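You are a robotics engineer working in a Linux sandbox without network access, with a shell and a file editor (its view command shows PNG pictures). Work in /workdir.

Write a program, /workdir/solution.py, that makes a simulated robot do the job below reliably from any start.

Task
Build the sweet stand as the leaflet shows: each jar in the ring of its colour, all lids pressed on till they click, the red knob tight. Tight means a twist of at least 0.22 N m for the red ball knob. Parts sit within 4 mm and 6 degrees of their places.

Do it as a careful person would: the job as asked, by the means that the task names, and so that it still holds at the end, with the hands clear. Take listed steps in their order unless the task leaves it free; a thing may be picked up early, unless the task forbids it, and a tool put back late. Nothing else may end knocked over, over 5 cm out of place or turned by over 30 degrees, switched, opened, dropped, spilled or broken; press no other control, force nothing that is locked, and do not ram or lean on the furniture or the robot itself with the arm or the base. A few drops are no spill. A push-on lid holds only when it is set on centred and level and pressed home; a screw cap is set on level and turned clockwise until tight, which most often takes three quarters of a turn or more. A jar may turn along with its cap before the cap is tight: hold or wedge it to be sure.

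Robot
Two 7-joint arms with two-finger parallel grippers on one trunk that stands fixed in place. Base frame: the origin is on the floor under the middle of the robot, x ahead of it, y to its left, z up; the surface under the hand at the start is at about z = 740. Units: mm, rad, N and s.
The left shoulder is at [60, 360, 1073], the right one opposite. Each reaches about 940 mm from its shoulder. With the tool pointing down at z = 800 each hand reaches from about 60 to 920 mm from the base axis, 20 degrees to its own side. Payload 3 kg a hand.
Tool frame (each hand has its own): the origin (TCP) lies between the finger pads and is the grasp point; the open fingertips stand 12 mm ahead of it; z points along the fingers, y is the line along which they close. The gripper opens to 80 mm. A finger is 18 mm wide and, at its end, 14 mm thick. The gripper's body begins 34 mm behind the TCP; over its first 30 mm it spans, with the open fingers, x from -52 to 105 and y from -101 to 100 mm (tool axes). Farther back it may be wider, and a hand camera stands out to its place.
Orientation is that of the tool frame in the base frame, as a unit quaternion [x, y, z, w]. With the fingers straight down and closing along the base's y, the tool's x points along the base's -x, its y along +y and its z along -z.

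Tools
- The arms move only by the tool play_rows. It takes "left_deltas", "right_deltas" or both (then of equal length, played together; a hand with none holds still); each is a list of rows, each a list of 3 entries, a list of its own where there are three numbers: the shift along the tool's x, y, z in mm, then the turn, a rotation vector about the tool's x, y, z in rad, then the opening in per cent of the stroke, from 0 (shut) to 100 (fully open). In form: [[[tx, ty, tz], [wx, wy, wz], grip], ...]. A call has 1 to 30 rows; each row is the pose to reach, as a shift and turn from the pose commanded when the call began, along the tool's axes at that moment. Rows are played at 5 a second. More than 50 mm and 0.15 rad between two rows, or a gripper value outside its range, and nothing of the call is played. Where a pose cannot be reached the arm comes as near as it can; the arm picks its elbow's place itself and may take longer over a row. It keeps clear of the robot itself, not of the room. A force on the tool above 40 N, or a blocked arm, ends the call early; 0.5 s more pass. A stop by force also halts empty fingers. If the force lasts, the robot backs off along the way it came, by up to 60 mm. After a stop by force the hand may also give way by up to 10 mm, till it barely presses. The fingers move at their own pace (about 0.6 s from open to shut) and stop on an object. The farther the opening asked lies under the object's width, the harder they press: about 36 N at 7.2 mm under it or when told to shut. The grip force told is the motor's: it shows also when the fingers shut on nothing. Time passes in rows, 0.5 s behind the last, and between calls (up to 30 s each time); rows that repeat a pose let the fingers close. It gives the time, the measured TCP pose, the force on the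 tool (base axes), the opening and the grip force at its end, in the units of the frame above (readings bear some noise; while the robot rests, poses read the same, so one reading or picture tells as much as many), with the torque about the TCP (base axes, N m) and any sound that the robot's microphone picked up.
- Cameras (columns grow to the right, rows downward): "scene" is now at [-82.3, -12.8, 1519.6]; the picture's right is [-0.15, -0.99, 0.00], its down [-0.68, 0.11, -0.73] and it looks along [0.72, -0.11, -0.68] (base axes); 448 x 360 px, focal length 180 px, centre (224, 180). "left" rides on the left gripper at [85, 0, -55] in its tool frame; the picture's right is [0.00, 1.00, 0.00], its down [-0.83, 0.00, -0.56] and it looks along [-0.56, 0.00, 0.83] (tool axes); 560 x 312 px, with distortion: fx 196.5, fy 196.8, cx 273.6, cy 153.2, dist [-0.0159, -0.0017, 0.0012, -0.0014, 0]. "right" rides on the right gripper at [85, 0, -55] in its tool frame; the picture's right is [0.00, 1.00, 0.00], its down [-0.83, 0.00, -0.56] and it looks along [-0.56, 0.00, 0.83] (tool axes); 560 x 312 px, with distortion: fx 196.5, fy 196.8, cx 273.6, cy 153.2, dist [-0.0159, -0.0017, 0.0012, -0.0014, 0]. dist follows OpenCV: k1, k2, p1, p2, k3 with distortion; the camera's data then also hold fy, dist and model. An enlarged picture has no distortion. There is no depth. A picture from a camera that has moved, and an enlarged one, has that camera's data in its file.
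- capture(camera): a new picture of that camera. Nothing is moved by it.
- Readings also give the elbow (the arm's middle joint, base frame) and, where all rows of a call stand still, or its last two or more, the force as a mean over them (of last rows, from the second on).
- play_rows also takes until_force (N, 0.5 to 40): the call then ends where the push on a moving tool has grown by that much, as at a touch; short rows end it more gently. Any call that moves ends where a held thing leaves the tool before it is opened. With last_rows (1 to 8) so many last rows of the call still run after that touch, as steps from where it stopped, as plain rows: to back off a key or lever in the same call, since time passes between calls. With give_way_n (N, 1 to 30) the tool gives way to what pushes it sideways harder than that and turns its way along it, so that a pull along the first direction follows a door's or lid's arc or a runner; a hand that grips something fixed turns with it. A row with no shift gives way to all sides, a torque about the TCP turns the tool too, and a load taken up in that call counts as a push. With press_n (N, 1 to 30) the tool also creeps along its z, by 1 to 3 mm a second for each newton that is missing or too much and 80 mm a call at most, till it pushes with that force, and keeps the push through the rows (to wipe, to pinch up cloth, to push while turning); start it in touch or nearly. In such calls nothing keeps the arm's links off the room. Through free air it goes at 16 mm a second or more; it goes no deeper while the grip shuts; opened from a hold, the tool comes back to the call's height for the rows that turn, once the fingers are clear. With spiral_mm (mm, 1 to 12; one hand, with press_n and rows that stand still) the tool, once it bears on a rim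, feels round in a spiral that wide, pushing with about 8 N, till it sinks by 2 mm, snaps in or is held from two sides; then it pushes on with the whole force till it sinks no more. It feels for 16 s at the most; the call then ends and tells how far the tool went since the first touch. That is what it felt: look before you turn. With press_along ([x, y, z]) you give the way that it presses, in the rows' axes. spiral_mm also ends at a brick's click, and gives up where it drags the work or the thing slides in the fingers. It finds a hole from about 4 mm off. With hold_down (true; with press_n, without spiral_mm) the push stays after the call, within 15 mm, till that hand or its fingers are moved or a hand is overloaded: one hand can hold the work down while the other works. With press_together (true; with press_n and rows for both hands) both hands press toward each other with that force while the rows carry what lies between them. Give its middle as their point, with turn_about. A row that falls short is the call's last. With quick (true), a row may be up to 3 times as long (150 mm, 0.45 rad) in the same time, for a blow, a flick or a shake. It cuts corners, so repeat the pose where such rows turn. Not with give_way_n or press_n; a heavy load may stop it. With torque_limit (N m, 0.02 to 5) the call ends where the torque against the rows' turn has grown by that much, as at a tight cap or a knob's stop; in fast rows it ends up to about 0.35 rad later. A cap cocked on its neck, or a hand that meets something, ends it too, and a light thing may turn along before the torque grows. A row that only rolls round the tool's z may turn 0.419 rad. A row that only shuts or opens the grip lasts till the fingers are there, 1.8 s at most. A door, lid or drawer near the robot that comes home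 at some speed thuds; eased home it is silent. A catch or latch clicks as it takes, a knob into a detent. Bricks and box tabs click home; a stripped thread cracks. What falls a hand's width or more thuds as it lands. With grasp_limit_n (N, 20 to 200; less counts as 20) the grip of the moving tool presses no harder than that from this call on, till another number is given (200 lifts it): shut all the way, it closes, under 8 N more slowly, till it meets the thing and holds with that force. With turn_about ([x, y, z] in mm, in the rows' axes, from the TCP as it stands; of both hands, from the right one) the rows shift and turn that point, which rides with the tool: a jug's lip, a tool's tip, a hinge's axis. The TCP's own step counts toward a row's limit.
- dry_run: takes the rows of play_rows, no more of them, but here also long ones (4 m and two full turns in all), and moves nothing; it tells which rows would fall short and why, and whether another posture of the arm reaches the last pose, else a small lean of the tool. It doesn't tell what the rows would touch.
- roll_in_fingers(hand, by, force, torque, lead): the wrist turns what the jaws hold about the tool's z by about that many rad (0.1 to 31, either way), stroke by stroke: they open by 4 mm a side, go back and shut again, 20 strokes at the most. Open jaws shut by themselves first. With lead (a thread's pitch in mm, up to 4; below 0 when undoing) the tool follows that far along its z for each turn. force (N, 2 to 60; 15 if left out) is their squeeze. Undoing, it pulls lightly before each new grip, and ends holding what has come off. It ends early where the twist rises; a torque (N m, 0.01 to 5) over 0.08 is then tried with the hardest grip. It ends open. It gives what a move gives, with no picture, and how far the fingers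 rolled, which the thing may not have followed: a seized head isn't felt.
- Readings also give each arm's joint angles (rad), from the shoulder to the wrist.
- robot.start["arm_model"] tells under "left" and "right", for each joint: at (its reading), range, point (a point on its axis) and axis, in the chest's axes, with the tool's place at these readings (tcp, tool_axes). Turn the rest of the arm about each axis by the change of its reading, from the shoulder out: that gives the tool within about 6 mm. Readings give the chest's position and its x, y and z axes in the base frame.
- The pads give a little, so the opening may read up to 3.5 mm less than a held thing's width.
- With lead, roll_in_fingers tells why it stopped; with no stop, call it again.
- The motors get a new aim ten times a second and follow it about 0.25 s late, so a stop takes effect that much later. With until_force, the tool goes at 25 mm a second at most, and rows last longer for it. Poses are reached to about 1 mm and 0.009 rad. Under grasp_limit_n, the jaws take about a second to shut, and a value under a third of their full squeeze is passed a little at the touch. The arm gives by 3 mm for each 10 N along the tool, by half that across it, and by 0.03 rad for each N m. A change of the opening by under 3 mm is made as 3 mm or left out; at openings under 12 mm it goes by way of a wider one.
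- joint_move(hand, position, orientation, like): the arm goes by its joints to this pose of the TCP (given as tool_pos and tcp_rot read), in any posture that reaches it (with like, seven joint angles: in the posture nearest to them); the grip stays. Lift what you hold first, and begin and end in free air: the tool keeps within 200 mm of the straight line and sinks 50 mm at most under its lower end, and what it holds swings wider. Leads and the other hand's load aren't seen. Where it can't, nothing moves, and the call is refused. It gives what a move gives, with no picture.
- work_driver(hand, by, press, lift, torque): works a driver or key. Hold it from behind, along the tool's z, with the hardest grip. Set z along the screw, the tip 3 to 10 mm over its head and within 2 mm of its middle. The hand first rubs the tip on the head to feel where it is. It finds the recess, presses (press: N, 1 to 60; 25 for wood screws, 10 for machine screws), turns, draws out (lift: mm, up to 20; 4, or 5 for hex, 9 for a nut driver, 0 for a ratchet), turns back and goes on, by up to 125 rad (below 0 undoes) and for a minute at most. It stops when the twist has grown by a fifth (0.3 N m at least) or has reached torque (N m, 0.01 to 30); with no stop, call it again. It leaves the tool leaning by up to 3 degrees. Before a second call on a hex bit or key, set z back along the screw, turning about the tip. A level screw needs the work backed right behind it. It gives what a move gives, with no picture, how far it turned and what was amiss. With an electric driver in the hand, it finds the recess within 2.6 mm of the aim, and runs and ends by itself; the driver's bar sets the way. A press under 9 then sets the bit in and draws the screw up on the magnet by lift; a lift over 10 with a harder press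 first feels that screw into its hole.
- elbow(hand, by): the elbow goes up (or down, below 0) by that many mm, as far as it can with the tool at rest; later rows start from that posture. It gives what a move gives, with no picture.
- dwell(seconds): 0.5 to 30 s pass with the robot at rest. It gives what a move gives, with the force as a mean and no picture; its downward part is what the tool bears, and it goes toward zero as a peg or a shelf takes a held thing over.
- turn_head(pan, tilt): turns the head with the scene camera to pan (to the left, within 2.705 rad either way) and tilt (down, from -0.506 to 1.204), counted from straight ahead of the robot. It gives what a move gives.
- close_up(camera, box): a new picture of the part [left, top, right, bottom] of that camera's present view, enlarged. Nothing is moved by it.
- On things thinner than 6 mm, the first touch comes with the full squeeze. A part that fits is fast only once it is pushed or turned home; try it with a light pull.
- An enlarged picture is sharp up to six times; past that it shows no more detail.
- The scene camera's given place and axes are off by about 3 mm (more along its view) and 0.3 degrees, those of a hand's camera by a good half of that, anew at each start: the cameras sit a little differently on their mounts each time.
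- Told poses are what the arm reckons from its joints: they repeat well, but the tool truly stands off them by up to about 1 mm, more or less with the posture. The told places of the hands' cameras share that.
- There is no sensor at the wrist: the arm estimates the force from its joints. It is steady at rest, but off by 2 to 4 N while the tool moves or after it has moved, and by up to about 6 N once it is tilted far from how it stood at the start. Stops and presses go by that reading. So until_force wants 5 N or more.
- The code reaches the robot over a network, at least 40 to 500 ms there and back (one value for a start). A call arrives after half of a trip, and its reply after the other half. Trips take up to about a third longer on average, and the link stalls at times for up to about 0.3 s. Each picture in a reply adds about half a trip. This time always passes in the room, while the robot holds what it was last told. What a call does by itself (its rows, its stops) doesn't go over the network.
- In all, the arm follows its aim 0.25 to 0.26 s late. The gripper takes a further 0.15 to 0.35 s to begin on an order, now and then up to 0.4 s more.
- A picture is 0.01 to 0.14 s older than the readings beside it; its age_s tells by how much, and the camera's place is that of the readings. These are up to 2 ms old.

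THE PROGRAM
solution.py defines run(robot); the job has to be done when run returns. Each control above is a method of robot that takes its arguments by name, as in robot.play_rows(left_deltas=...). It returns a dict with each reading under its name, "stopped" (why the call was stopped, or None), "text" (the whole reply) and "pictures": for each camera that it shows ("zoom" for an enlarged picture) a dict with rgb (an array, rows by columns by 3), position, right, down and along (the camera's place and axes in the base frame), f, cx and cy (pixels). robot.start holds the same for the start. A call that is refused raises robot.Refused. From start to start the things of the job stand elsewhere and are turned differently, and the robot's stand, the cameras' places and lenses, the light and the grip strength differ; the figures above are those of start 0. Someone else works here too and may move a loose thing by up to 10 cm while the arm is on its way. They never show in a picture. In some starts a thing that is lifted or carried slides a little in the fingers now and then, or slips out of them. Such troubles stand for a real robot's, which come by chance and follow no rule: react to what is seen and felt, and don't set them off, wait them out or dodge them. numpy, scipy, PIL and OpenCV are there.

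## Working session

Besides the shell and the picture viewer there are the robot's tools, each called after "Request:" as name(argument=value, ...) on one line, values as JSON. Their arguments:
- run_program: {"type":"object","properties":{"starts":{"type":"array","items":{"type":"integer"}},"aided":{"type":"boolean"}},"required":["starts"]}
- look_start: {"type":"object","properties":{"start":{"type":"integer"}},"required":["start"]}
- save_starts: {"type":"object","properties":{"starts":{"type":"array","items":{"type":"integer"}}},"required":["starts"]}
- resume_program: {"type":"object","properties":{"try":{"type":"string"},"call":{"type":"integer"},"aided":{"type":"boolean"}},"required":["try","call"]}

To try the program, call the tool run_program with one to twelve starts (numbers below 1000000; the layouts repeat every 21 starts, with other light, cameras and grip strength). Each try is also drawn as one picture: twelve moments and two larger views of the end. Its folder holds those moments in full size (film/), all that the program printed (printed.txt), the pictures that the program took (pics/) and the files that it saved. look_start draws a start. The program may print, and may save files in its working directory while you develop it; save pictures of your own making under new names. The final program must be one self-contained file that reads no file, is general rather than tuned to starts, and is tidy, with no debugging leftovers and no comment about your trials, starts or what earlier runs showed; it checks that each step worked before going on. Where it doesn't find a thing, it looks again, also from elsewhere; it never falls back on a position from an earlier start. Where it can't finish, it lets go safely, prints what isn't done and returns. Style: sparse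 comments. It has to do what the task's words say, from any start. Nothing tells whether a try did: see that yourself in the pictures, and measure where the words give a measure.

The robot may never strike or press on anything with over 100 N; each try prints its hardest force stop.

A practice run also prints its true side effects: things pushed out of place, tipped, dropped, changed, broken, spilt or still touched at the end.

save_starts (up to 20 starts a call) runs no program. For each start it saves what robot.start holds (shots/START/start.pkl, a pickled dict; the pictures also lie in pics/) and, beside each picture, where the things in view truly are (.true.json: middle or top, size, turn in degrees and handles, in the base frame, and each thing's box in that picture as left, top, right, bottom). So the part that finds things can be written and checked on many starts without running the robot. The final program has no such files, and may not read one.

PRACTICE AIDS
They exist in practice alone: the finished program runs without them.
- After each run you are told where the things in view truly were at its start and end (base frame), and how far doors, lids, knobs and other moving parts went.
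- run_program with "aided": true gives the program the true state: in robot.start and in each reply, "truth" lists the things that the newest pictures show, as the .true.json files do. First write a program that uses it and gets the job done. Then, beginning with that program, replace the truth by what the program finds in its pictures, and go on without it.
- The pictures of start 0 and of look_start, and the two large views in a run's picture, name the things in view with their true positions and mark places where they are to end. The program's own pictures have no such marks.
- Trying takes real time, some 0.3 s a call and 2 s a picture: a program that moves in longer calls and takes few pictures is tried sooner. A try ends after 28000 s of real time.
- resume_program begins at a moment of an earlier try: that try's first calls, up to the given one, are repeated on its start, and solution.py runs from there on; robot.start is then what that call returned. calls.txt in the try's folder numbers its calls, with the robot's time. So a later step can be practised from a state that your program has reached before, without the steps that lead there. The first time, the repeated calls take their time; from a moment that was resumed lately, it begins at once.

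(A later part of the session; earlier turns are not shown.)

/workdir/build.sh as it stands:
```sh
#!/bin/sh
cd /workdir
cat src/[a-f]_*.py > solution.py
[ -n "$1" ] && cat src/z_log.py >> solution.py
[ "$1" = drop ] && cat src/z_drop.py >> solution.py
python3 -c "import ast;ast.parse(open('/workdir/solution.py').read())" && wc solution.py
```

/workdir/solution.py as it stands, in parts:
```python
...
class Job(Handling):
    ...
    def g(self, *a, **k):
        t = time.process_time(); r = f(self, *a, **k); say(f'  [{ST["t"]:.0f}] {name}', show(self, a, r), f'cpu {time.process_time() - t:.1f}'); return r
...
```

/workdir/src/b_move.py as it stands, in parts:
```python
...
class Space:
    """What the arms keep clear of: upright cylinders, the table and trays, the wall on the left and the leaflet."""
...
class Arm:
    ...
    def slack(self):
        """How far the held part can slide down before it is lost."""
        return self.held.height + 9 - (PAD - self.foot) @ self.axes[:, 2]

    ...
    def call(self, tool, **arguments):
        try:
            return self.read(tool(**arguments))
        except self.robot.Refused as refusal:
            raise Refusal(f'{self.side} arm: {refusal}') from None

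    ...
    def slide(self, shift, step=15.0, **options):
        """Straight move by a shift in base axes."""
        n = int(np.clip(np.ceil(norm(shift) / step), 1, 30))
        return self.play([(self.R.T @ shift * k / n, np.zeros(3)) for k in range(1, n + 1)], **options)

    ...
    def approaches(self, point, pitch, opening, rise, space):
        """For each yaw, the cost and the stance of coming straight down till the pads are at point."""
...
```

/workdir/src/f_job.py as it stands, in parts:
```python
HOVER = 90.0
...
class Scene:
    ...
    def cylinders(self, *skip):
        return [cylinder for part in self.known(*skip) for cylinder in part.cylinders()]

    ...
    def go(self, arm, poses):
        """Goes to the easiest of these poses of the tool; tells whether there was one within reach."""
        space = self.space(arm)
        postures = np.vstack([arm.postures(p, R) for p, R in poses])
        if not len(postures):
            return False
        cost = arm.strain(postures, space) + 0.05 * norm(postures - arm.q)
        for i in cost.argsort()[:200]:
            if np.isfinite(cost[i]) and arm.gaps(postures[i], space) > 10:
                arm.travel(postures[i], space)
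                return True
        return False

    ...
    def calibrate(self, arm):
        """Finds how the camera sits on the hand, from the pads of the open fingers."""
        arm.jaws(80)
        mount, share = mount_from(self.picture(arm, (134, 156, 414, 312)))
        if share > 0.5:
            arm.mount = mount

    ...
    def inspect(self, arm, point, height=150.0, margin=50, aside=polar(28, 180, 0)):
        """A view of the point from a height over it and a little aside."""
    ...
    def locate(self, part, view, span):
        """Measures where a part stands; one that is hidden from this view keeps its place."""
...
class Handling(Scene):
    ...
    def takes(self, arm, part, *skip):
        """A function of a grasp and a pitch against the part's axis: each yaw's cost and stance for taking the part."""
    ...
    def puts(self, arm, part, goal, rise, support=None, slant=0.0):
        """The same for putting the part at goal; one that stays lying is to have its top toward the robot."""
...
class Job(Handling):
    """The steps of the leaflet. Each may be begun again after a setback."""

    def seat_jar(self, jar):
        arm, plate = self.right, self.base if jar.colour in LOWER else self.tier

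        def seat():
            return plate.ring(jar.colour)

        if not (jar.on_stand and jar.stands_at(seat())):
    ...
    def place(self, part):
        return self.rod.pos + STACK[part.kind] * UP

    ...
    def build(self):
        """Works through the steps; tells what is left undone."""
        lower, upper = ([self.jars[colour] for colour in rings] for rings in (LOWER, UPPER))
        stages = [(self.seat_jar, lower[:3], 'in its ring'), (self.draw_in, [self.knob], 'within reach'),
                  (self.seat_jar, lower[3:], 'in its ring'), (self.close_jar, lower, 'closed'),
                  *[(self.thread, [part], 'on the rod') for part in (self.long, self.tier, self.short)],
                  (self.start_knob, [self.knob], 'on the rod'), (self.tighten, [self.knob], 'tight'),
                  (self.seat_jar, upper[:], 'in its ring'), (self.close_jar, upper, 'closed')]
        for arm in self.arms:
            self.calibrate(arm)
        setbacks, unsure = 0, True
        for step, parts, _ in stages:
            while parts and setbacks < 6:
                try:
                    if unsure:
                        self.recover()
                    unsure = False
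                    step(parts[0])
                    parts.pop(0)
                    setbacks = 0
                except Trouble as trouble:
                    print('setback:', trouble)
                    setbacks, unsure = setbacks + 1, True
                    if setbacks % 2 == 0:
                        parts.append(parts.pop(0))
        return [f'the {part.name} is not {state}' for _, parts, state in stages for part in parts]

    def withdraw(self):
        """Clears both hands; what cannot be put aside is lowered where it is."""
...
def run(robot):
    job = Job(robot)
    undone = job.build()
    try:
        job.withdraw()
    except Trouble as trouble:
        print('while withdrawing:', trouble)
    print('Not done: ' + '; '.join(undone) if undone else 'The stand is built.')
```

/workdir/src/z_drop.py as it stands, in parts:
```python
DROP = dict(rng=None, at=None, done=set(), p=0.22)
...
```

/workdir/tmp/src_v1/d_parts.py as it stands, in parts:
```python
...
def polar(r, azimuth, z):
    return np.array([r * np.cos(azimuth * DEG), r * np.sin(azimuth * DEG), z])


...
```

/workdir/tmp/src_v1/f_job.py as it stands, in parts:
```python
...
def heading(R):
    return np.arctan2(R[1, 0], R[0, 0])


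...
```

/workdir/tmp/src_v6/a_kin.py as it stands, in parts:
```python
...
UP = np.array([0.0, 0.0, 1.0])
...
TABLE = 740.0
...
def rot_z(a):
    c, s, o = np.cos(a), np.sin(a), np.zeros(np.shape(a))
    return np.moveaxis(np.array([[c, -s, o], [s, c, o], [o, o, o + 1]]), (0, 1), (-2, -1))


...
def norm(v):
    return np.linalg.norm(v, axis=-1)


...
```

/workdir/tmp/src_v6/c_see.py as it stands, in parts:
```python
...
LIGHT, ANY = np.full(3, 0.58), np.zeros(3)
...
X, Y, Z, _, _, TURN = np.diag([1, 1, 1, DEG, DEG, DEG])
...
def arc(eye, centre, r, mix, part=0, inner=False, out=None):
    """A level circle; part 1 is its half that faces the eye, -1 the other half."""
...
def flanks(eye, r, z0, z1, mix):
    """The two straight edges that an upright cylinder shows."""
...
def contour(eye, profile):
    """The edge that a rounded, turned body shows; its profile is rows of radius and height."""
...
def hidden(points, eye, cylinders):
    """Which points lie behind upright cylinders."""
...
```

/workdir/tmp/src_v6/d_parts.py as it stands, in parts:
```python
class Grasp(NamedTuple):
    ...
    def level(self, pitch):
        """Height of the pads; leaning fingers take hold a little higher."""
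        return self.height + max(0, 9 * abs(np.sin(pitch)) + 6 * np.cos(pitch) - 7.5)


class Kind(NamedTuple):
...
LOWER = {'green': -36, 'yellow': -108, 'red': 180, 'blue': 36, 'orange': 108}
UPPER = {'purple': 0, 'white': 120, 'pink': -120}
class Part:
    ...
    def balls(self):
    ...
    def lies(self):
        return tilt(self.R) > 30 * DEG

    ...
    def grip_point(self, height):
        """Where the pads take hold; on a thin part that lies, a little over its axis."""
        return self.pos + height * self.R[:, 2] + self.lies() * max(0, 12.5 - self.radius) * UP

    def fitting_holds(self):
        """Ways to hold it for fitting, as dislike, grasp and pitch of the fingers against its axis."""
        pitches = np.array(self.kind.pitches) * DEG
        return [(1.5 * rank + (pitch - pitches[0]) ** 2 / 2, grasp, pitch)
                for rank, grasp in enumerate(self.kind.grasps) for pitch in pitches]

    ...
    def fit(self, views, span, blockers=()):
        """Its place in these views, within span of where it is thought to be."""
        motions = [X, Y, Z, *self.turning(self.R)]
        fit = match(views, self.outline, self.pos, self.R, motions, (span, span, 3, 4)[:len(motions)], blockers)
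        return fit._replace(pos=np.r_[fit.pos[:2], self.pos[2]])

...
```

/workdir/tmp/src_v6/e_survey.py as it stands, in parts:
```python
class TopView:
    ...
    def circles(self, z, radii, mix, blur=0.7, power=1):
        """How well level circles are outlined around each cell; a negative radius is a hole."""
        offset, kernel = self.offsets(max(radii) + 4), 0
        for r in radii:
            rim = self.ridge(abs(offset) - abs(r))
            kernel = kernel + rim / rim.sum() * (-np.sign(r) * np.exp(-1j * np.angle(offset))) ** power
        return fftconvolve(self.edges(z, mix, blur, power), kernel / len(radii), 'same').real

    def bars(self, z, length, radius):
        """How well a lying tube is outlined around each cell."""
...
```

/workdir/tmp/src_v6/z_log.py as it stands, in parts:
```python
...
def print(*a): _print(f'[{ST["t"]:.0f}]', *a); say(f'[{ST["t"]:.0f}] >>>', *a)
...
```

View /workdir/runs/031_start68/film.png

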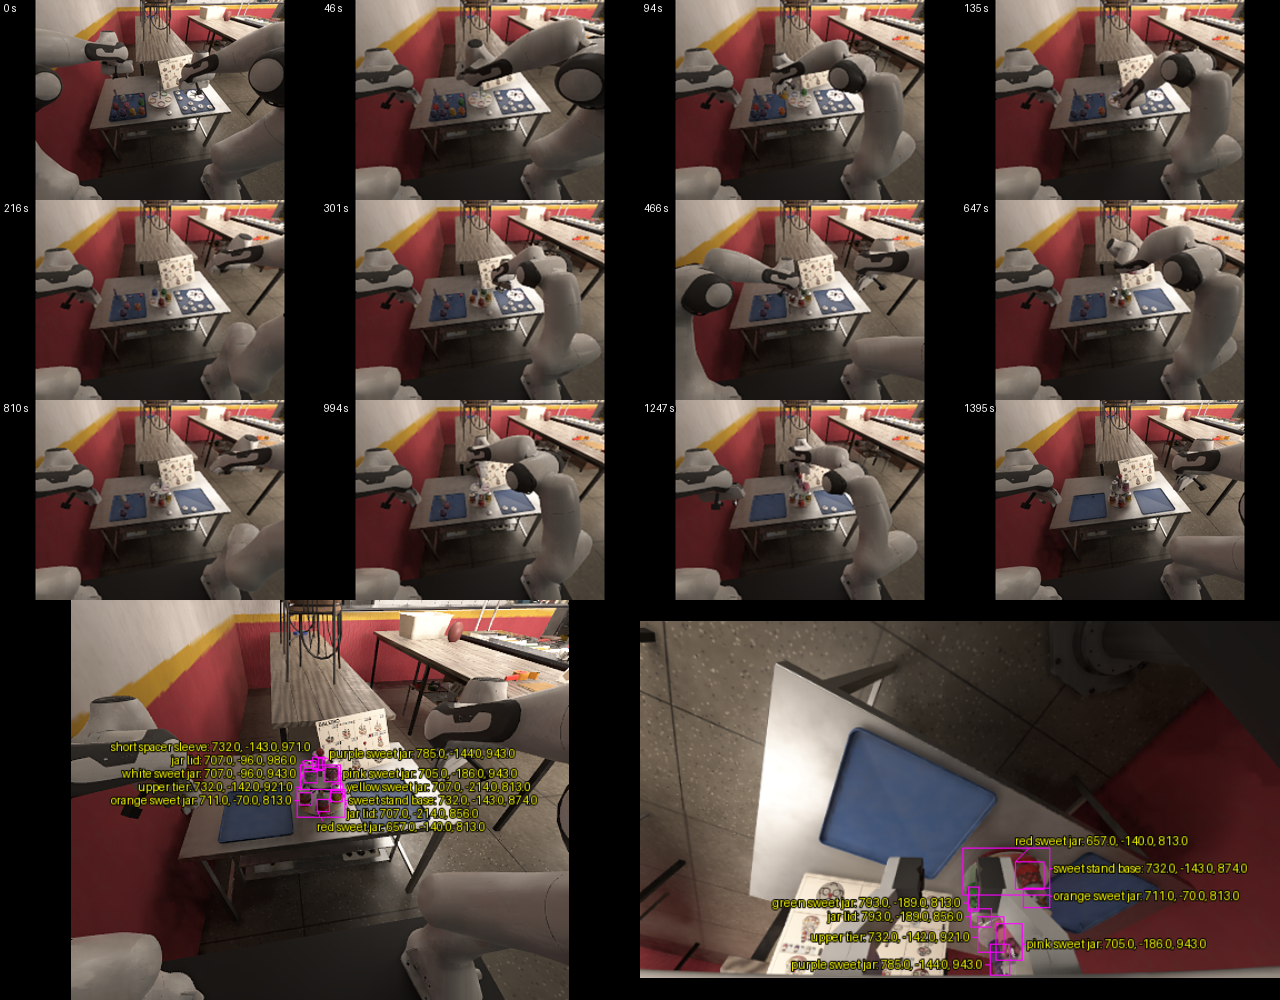

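```bash
cd /workdir; cat runs/031_start68/printed.txt | tail -20 | cut -c1-300; awk 'length>125 {print FILENAME": "FNR": "length}' src/[a-f]_*.py | wc -l;  awk 'length>132 {print FILENAME": "FNR": "length}' src/[a-f]_*.py
```

```text
[188] setback: the orange jar is not where it was
[555] setback: the upper tier slipped out
[784] setback: the knob slipped out
[1307] ['heard: thud']
[1309] setback: the lid slipped out
[1394] The stand is built.
[1394] cpu 119
14
src/c_see.py: 93: 136
src/d_parts.py: 102: 134
src/d_parts.py: 156: 139
src/d_parts.py: 163: 147
```

```bash
cd /workdir; export OPENBLAS_NUM_THREADS=1; awk 'length>120 {print FILENAME": "FNR": "$0}' src/[a-f]_*.py
```

```text
src/c_see.py: 93:         solids = [[(x, side * (opening / 2 + y), z) for width, inner, outer, z in pair for x in (-width, width) for y in (inner, outer)]
src/d_parts.py: 28: LONG = Kind(((10, 0, 125),), (Grasp(113, 19.4, 40),), (55, 60), 256, (90,), (Grasp(95, 19.4, 60, 0.5), Grasp(62, 19.4, 60, 0.5)))
src/d_parts.py: 29: SHORT = Kind(((10, 0, 60),), (Grasp(37, 19.4, 40), Grasp(47, 19.4, 40)), (0, 10, 20), 100, (90,), (Grasp(44, 19.4, 60, 0.5),))
src/d_parts.py: 58:             return [(x, y, r + 2, z - r, z + r) for (x, y, z), r in zip(self.pos + balls[:, :3] @ self.R.T, balls[:, 3])]
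src/d_parts.py: 102:         """The slant at which it is let go when it is stood up. A lid tips upright by itself; other overturned parts need two goes."""
src/d_parts.py: 152:             rows = [arc(eye, 16.5 * UP, 26.8, mix, 1, out=-UP), arc(eye, 36.4 * UP, 26.8, ANY, 1), flanks(eye, 26.8, 8, 55, ANY),
src/d_parts.py: 153:                     arc(eye, 3.6 * UP, 26.8, ANY, np.sign(eye[2])), arc(eye, 74.6 * UP, 20.6, ANY, np.sign(75 - eye[2]))]
src/d_parts.py: 156:             rows = [arc(eye, 0 * UP, 25, ANY), arc(eye, 0 * UP, 21.8, ANY), arc(eye, 10.7 * UP, 25.1, ANY, 1), flanks(eye, 25, 0, 11, ANY)]
src/d_parts.py: 162:             head, neck = contour(eye, KNOB_HEAD), np.vstack([arc(eye, 0 * UP, 9, ANY, int(eye[2] > 0)), flanks(eye, 9, 0, 8, ANY)])
src/d_parts.py: 163:             rows = [head[~hidden(head[:, 0], eye, [(0, 0, 9, -2, 8)])], neck[~hidden(neck[:, 0], eye, [(0, 0, 16.3, 15, 25), (0, 0, 13, 10, 31)])]]
src/e_survey.py: 34:         """Directions of the edges at a height, as complex numbers; with power 2 it does not matter which side is brighter."""
src/e_survey.py: 65:             energy, a, b = (cv2.GaussianBlur(m, (0, 0), 3) for m in (abs(slope) ** 2, (slope ** 2).real, (slope ** 2).imag))
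src/e_survey.py: 95:             return np.maximum(self.bars(level + 10, part.height, 10), self.circles(level + part.height, [10, -5.5], LIGHT, 0.5))
src/e_survey.py: 99:             return np.maximum(self.circles(level + 10, [25], LIGHT, power=2), self.circles(level + 23, [23], LIGHT, power=2))
src/f_job.py: 4: SIDESTEPS = [np.zeros(3)] + [polar(r, a + turn, 0) for r, turn in ((1.6, 0), (2.8, 30), (3.2, 0)) for a in range(0, 360, 60)]
src/f_job.py: 44:         return Space(self.cylinders(arm.held, *skip) + [*self.obstacles.values()] + unseen + other.cylinders(), self.trays)
src/f_job.py: 134:         parts = [part for part in self.parts if part is self.base or not (part.on_stand or part.astray or part is self.rod)]
src/f_job.py: 141:             parts = [part for part in parts if part.pos is None or part.fit(top.views, 3, self.cylinders(part)).share < 0.5]
src/f_job.py: 201:         blockers, R = np.array([c for c in self.cylinders(part) if norm(c[:2] - place[:2]) < 150 + c[2]]), rot_z(heading(part.R))
src/f_job.py: 260:             costs, stances = arm.approaches(part.grip_point(grasp.level(pitch)), pitch - lean, grasp.opening, rise, space)
src/f_job.py: 291:             j = (put + [0.05 * norm(stance.posture - take_stances[i].posture) if stance else 0 for stance in put_stances]).argmin()
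src/f_job.py: 350:         motions = [np.r_[np.cross(across, UP), 0, 0, 0], Z, swing, np.r_[across, 0, 0, 0], TURN][:4 + (part.kind is TIER)]
src/f_job.py: 374:             if drop < 1 or arm.slide(-min(drop, 30 * step) * UP, step, until_force=force)['stopped'] or drop <= 30 * step:
src/f_job.py: 473:             plans = {arm: self.plan(part, holds, takes[arm], self.puts(arm, part, spot, HOVER, slant=slant)) for arm in takes}
src/f_job.py: 539:                 plan = not part.lies() and self.plan(part, part.fitting_holds(), self.takes(self.right, part), puts[part])
src/f_job.py: 630:             self.locate(part, self.inspect(arm, part.pos + part.height * UP, 1140 - level - part.height, 25 + part.radius), 3)
src/f_job.py: 665:             reply = arm.call(self.robot.roll_in_fingers, hand=arm.side, by=20, force=20, torque=TWIST, lead=THREAD_PITCH)
```

```bash
cd /workdir; export OPENBLAS_NUM_THREADS=1; python3 tmp/pt.py <<'E'
@@ c_see.py
<<<<
        solids = [[(x, side * (opening / 2 + y), z) for width, inner, outer, z in pair for x in (-width, width) for y in (inner, outer)]
                  for pair in zip(sections, sections[1:]) for side in (1, -1)]
====
        solids = [[(x, side * (opening / 2 + y), z) for half, *faces, z in pair for x in (-half, half) for y in faces]
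                  for pair in zip(sections, sections[1:]) for side in (1, -1)]
>>>>
@@ d_parts.py
<<<<
JAR = Kind(((27, 0, 57), (21.5, 57, 75)), (Grasp(71.5, 41, 56),), (0, 10, 5, 20, 30, 35), 60, (90, 180),
....
BASE = Kind(((112, 0, 44),))
====
JAR = Kind(shape=((27, 0, 57), (21.5, 57, 75)), grasps=(Grasp(71.5, 41, 56),), pitches=(0, 10, 5, 20, 30, 35), rise=60,
           rests=(90, 180), rough=(Grasp(43, 53.6, 80, 0.3), Grasp(13, 53.6, 80, 0.3)), proof=0.45)
LID = Kind(shape=((25.5, 0, 13), (8, 13, 28)), grasps=(Grasp(20.5, 14.6, 34),), pitches=(0, 10, 5, 20, 30, 35), rise=50,
           rests=(141, 90), rough=(Grasp(5, 50, 66), Grasp(5, 50, 78, 0.3)))
LONG = Kind(shape=((10, 0, 125),), grasps=(Grasp(113, 19.4, 40),), pitches=(55, 60), rise=256,
            rests=(90,), rough=(Grasp(95, 19.4, 60, 0.5), Grasp(62, 19.4, 60, 0.5)))
SHORT = Kind(shape=((10, 0, 60),), grasps=(Grasp(37, 19.4, 40), Grasp(47, 19.4, 40)), pitches=(0, 10, 20), rise=100,
             rests=(90,), rough=(Grasp(44, 19.4, 60, 0.5),))
TIER = Kind(shape=((86, 0, 13), (12, 0, 40)), grasps=(Grasp(25, 23.7, 42),), pitches=(-45, -50, -40), rise=132)
KNOB = Kind(shape=((16.5, 15, 26), (9, 0, 15), (13, 9, 33)), grasps=(Grasp(16, 32, 50), Grasp(21, 32, 50)),
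            pitches=(0,), rise=38, rests=(67, 180))
>>>>
<<<<
BASE = Kind(((112, 0, 44),))
ROD = Kind(((5, 0, 269),))
====
BASE = Kind(shape=((112, 0, 44),))
ROD = Kind(shape=((5, 0, 269),))
KNOB_HEAD = ((10, 8.7), (12.3, 9.7), (15, 13), (16.3, 16.5), (16.7, 20.5), (15.9, 25.5), (13.8, 29.7), (10.7, 32.5))
>>>>
<<<<
            return [(x, y, r + 2, z - r, z + r) for (x, y, z), r in zip(self.pos + balls[:, :3] @ self.R.T, balls[:, 3])]
====
            centres = self.pos + balls[:, :3] @ self.R.T
            return [(x, y, r + 2, z - r, z + r) for (x, y, z), r in zip(centres, balls[:, 3])]
>>>>
<<<<
        """The slant at which it is let go when it is stood up. A lid tips upright by itself; other overturned parts need two goes."""
====
        """The slant at which it is let go to stand it up. A lid tips upright by itself; others may need two goes."""
>>>>
<<<<
            rows = [arc(eye, 16.5 * UP, 26.8, mix, 1, out=-UP), arc(eye, 36.4 * UP, 26.8, ANY, 1), flanks(eye, 26.8, 8, 55, ANY),
                    arc(eye, 3.6 * UP, 26.8, ANY, np.sign(eye[2])), arc(eye, 74.6 * UP, 20.6, ANY, np.sign(75 - eye[2]))]
====
            rows = [arc(eye, 16.5 * UP, 26.8, mix, 1, out=-UP), arc(eye, 36.4 * UP, 26.8, ANY, 1),
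                    flanks(eye, 26.8, 8, 55, ANY), arc(eye, 3.6 * UP, 26.8, ANY, np.sign(eye[2])),
                    arc(eye, 74.6 * UP, 20.6, ANY, np.sign(75 - eye[2]))]
>>>>
<<<<
            rows = [arc(eye, 0 * UP, 25, ANY), arc(eye, 0 * UP, 21.8, ANY), arc(eye, 10.7 * UP, 25.1, ANY, 1), flanks(eye, 25, 0, 11, ANY)]
====
            rows = [arc(eye, 0 * UP, 25, ANY), arc(eye, 0 * UP, 21.8, ANY), arc(eye, 10.7 * UP, 25.1, ANY, 1),
                    flanks(eye, 25, 0, 11, ANY)]
>>>>
<<<<
            head, neck = contour(eye, KNOB_HEAD), np.vstack([arc(eye, 0 * UP, 9, ANY, int(eye[2] > 0)), flanks(eye, 9, 0, 8, ANY)])
            rows = [head[~hidden(head[:, 0], eye, [(0, 0, 9, -2, 8)])], neck[~hidden(neck[:, 0], eye, [(0, 0, 16.3, 15, 25), (0, 0, 13, 10, 31)])]]
====
            head = contour(eye, KNOB_HEAD)
            neck = np.vstack([arc(eye, 0 * UP, 9, ANY, int(eye[2] > 0)), flanks(eye, 9, 0, 8, ANY)])
            rows = [head[~hidden(head[:, 0], eye, [(0, 0, 9, -2, 8)])],
                    neck[~hidden(neck[:, 0], eye, [(0, 0, 16.3, 15, 25), (0, 0, 13, 10, 31)])]]
>>>>
@@ e_survey.py
<<<<
        """Directions of the edges at a height, as complex numbers; with power 2 it does not matter which side is brighter."""
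====
        """Directions of the edges at a height, as complex numbers; with power 2 either side may be the brighter."""
>>>>
<<<<
            energy, a, b = (cv2.GaussianBlur(m, (0, 0), 3) for m in (abs(slope) ** 2, (slope ** 2).real, (slope ** 2).imag))
====
            square = slope ** 2
            energy, a, b = (cv2.GaussianBlur(image, (0, 0), 3) for image in (abs(square), square.real, square.imag))
>>>>
<<<<
            return np.maximum(self.bars(level + 10, part.height, 10), self.circles(level + part.height, [10, -5.5], LIGHT, 0.5))
====
            standing = self.circles(level + part.height, [10, -5.5], LIGHT, 0.5)
            return np.maximum(standing, self.bars(level + 10, part.height, 10))
>>>>
<<<<
            return np.maximum(self.circles(level + 10, [25], LIGHT, power=2), self.circles(level + 23, [23], LIGHT, power=2))
====
            return np.maximum(*(self.circles(level + z, [r], LIGHT, power=2) for z, r in ((10, 25), (23, 23))))
>>>>
@@ f_job.py
<<<<
SIDESTEPS = [np.zeros(3)] + [polar(r, a + turn, 0) for r, turn in ((1.6, 0), (2.8, 30), (3.2, 0)) for a in range(0, 360, 60)]
====
SIDESTEPS = [0 * UP] + [polar(r, a, 0) for r, first in ((1.6, 0), (2.8, 30), (3.2, 0)) for a in range(first, 360, 60)]
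>>>>
<<<<
        unseen = [] if self.base.on_stand else [(760, -170, 110, TABLE, 1015), (780, 150, 200, TABLE, 875)]
        return Space(self.cylinders(arm.held, *skip) + [*self.obstacles.values()] + unseen + other.cylinders(), self.trays)
====
        things = self.cylinders(arm.held, *skip) + [*self.obstacles.values()] if self.base.on_stand else UNSEEN
        return Space(things + other.cylinders(), self.trays)
>>>>
<<<<
TWIST, THREAD_PITCH = 0.38, 1.25
====
UNSEEN = [(760, -170, 110, TABLE, 1015), (780, 150, 200, TABLE, 875)]  # kept clear of till the table has been seen
TWIST, THREAD_PITCH = 0.38, 1.25
>>>>
<<<<
        parts = [part for part in self.parts if part is self.base or not (part.on_stand or part.astray or part is self.rod)]
====
        parts = [self.base] + [part for part in self.parts[2:] if not part.on_stand and not part.astray]
>>>>
<<<<
            parts = [part for part in parts if part.pos is None or part.fit(top.views, 3, self.cylinders(part)).share < 0.5]
====
            parts = [part for part in parts
                     if part.pos is None or part.fit(top.views, 3, self.cylinders(part)).share < 0.5]
>>>>
<<<<
        blockers, R = np.array([c for c in self.cylinders(part) if norm(c[:2] - place[:2]) < 150 + c[2]]), rot_z(heading(part.R))
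====
        blockers = np.array([c for c in self.cylinders(part) if norm(c[:2] - place[:2]) < 150 + c[2]])
        R = rot_z(heading(part.R))
>>>>
<<<<
            costs, stances = arm.approaches(part.grip_point(grasp.level(pitch)), pitch - lean, grasp.opening, rise, space)
====
            pads = part.grip_point(grasp.level(pitch))
            costs, stances = arm.approaches(pads, pitch - lean, grasp.opening, rise, space)
>>>>
<<<<
            j = (put + [0.05 * norm(stance.posture - take_stances[i].posture) if stance else 0 for stance in put_stances]).argmin()
====
            ways = [norm(stance.posture - take_stances[i].posture) if stance else 0 for stance in put_stances]
            j = (put + 0.05 * np.array(ways)).argmin()
>>>>
<<<<
        motions = [np.r_[np.cross(across, UP), 0, 0, 0], Z, swing, np.r_[across, 0, 0, 0], TURN][:4 + (part.kind is TIER)]
        for slid in np.arange(0, arm.slack(), 4):
====
        motions = [np.r_[np.cross(across, UP), 0, 0, 0], Z, swing, np.r_[across, 0, 0, 0]]
        motions += [TURN] if part.kind is TIER else []
        for slid in np.arange(0, max(arm.slack(), 1), 4):
>>>>
<<<<
            if drop < 1 or arm.slide(-min(drop, 30 * step) * UP, step, until_force=force)['stopped'] or drop <= 30 * step:
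====
            stroke = min(drop, 30 * step)
            if drop < 1 or arm.slide(-stroke * UP, step, until_force=force)['stopped'] or stroke == drop:
>>>>
<<<<
            plans = {arm: self.plan(part, holds, takes[arm], self.puts(arm, part, spot, HOVER, slant=slant)) for arm in takes}
====
            plans = {arm: self.plan(part, holds, takes[arm], self.puts(arm, part, spot, HOVER, slant=slant))
                     for arm in takes}
>>>>
<<<<
            for part in candidates:
                plan = not part.lies() and self.plan(part, part.fitting_holds(), self.takes(self.right, part), puts[part])
====
            for part in (part for part in candidates if not part.lies()):
                plan = self.plan(part, part.fitting_holds(), self.takes(self.right, part), puts[part])
>>>>
<<<<
            self.locate(part, self.inspect(arm, part.pos + part.height * UP, 1140 - level - part.height, 25 + part.radius), 3)
====
            top = part.pos + part.height * UP
            self.locate(part, self.inspect(arm, top, TABLE + 400 - top[2], 25 + part.radius), 3)
>>>>
<<<<
            reply = arm.call(self.robot.roll_in_fingers, hand=arm.side, by=20, force=20, torque=TWIST, lead=THREAD_PITCH)
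====
            reply = arm.call(self.robot.roll_in_fingers, hand=arm.side, by=20, force=20, torque=TWIST, lead=LEAD)
>>>>
<<<<
TWIST, THREAD_PITCH = 0.38, 1.25
====
TWIST, LEAD = 0.38, 1.25
>>>>
<<<<
        """Works through the steps; tells what is left undone."""
....
        for arm in self.arms:
            self.calibrate(arm)
====
        """Works through the steps, and stops at one that keeps failing."""
>>>>
<<<<
        for step, parts, _ in stages:
====
        for step, parts, _ in self.stages:
>>>>
<<<<
        return [f'the {part.name} is not {state}' for _, parts, state in stages for part in parts]
====

    def report(self):
        undone = [f'the {part.name} is not {state}' for _, parts, state in self.stages for part in parts]
        undone += [f'the {part.name} has left its place' for part in self.parts if part.fitted and not part.on_stand]
        return 'Not done: ' + '; '.join(undone) if undone else 'The stand is built.'
>>>>
<<<<
    """The steps of the leaflet. Each may be begun again after a setback."""

====
    """The steps of the leaflet. Each may be begun again after a setback."""

    def __init__(self, robot):
        super().__init__(robot)
        lower, upper = ([self.jars[colour] for colour in rings] for rings in (LOWER, UPPER))
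        self.stages = [(self.seat_jar, lower[:3], 'in its ring'), (self.draw_in, [self.knob], 'within reach'),
                       (self.seat_jar, lower[3:], 'in its ring'), (self.close_jar, lower, 'closed'),
                       *[(self.thread, [part], 'on the rod') for part in (self.long, self.tier, self.short)],
                       (self.start_knob, [self.knob], 'on the rod'), (self.tighten, [self.knob], 'tight'),
                       (self.seat_jar, upper[:], 'in its ring'), (self.close_jar, upper, 'closed')]

>>>>
<<<<
    undone = job.build()
    try:
        job.withdraw()
    except Trouble as trouble:
        print('while withdrawing:', trouble)
    print('Not done: ' + '; '.join(undone) if undone else 'The stand is built.')
====
    try:
        job.build()
    finally:
        with suppress(Trouble):
            job.withdraw()
        print(job.report())
>>>>
E
awk 'length>120 {print FILENAME": "FNR": "$0}' src/[a-f]_*.py; sed -n '/def build/,$p' src/f_job.py
```

```text
patched 4
    def build(self):
        """Works through the steps, and stops at one that keeps failing."""
        for arm in self.arms:
            self.calibrate(arm)
        setbacks, unsure = 0, True
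        for step, parts, _ in self.stages:
            while parts and setbacks < 6:
                try:
                    if unsure:
                        self.recover()
                    unsure = False
                    step(parts[0])
                    parts.pop(0)
                    setbacks = 0
                except Trouble as trouble:
                    print('setback:', trouble)
                    setbacks, unsure = setbacks + 1, True
                    if setbacks % 2 == 0:
                        parts.append(parts.pop(0))

    def report(self):
        undone = [f'the {part.name} is not {state}' for _, parts, state in self.stages for part in parts]
        undone += [f'the {part.name} has left its place' for part in self.parts if part.fitted and not part.on_stand]
        return 'Not done: ' + '; '.join(undone) if undone else 'The stand is built.'

    def withdraw(self):
        """Clears both hands; what cannot be put aside is lowered where it is."""
        try:
            self.free_hands()
        except Trouble:
            for arm in self.arms:
                if arm.held:
                    arm.way_out = arm.p[2]
                    self.sink(arm, TABLE - 10, 3, 8)
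                    self.release(arm, arm.foot_pos(), on_stand=False)
            self.free_hands()
        for arm in self.arms:
            self.park(arm)


def run(robot):
    job = Job(robot)
    try:
        job.build()
    finally:
        with suppress(Trouble):
            job.withdraw()
        print(job.report())
```

```bash
cd /workdir; export OPENBLAS_NUM_THREADS=1; python3 tmp/pt.py <<'E'
@@ f_job.py
<<<<
        parts = [self.base] + [part for part in self.parts[2:] if not part.on_stand and not part.astray]
====
        parts = [self.base] + [part for part in self.parts
                               if part.kind not in (BASE, ROD) and not part.on_stand and not part.astray]
>>>>
@@ z_drop.py
<<<<
(0.08 if part.kind is LID else 0.1 if part.kind is JAR else 0.8 if part.kind is KNOB else 0.2):
        DROP['at'] = ('lift', g.uniform(25, 90)) if g.random() < 0.55 else ('carry', g.uniform(0.05, 0.5)); DROP['done'].add(part)
====
(0.04 if part.kind is LID else 0.04 if part.kind is JAR else 0.5 if part.kind is KNOB else 0.1):
        DROP['at'] = ('carry', g.uniform(0.05, 0.9)); DROP['done'].add(part)
>>>>
E
grep -h "mount_from" runs/0[23]*/log.txt | awk '{print $5}' | sort -n | head -5; ./build.sh drop; python3 -m pyflakes solution.py 2>/dev/null | head
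```

```text
patched 2
0.06
0.31
0.71
0.75
0.80
 1821 11795 91790 solution.py
```

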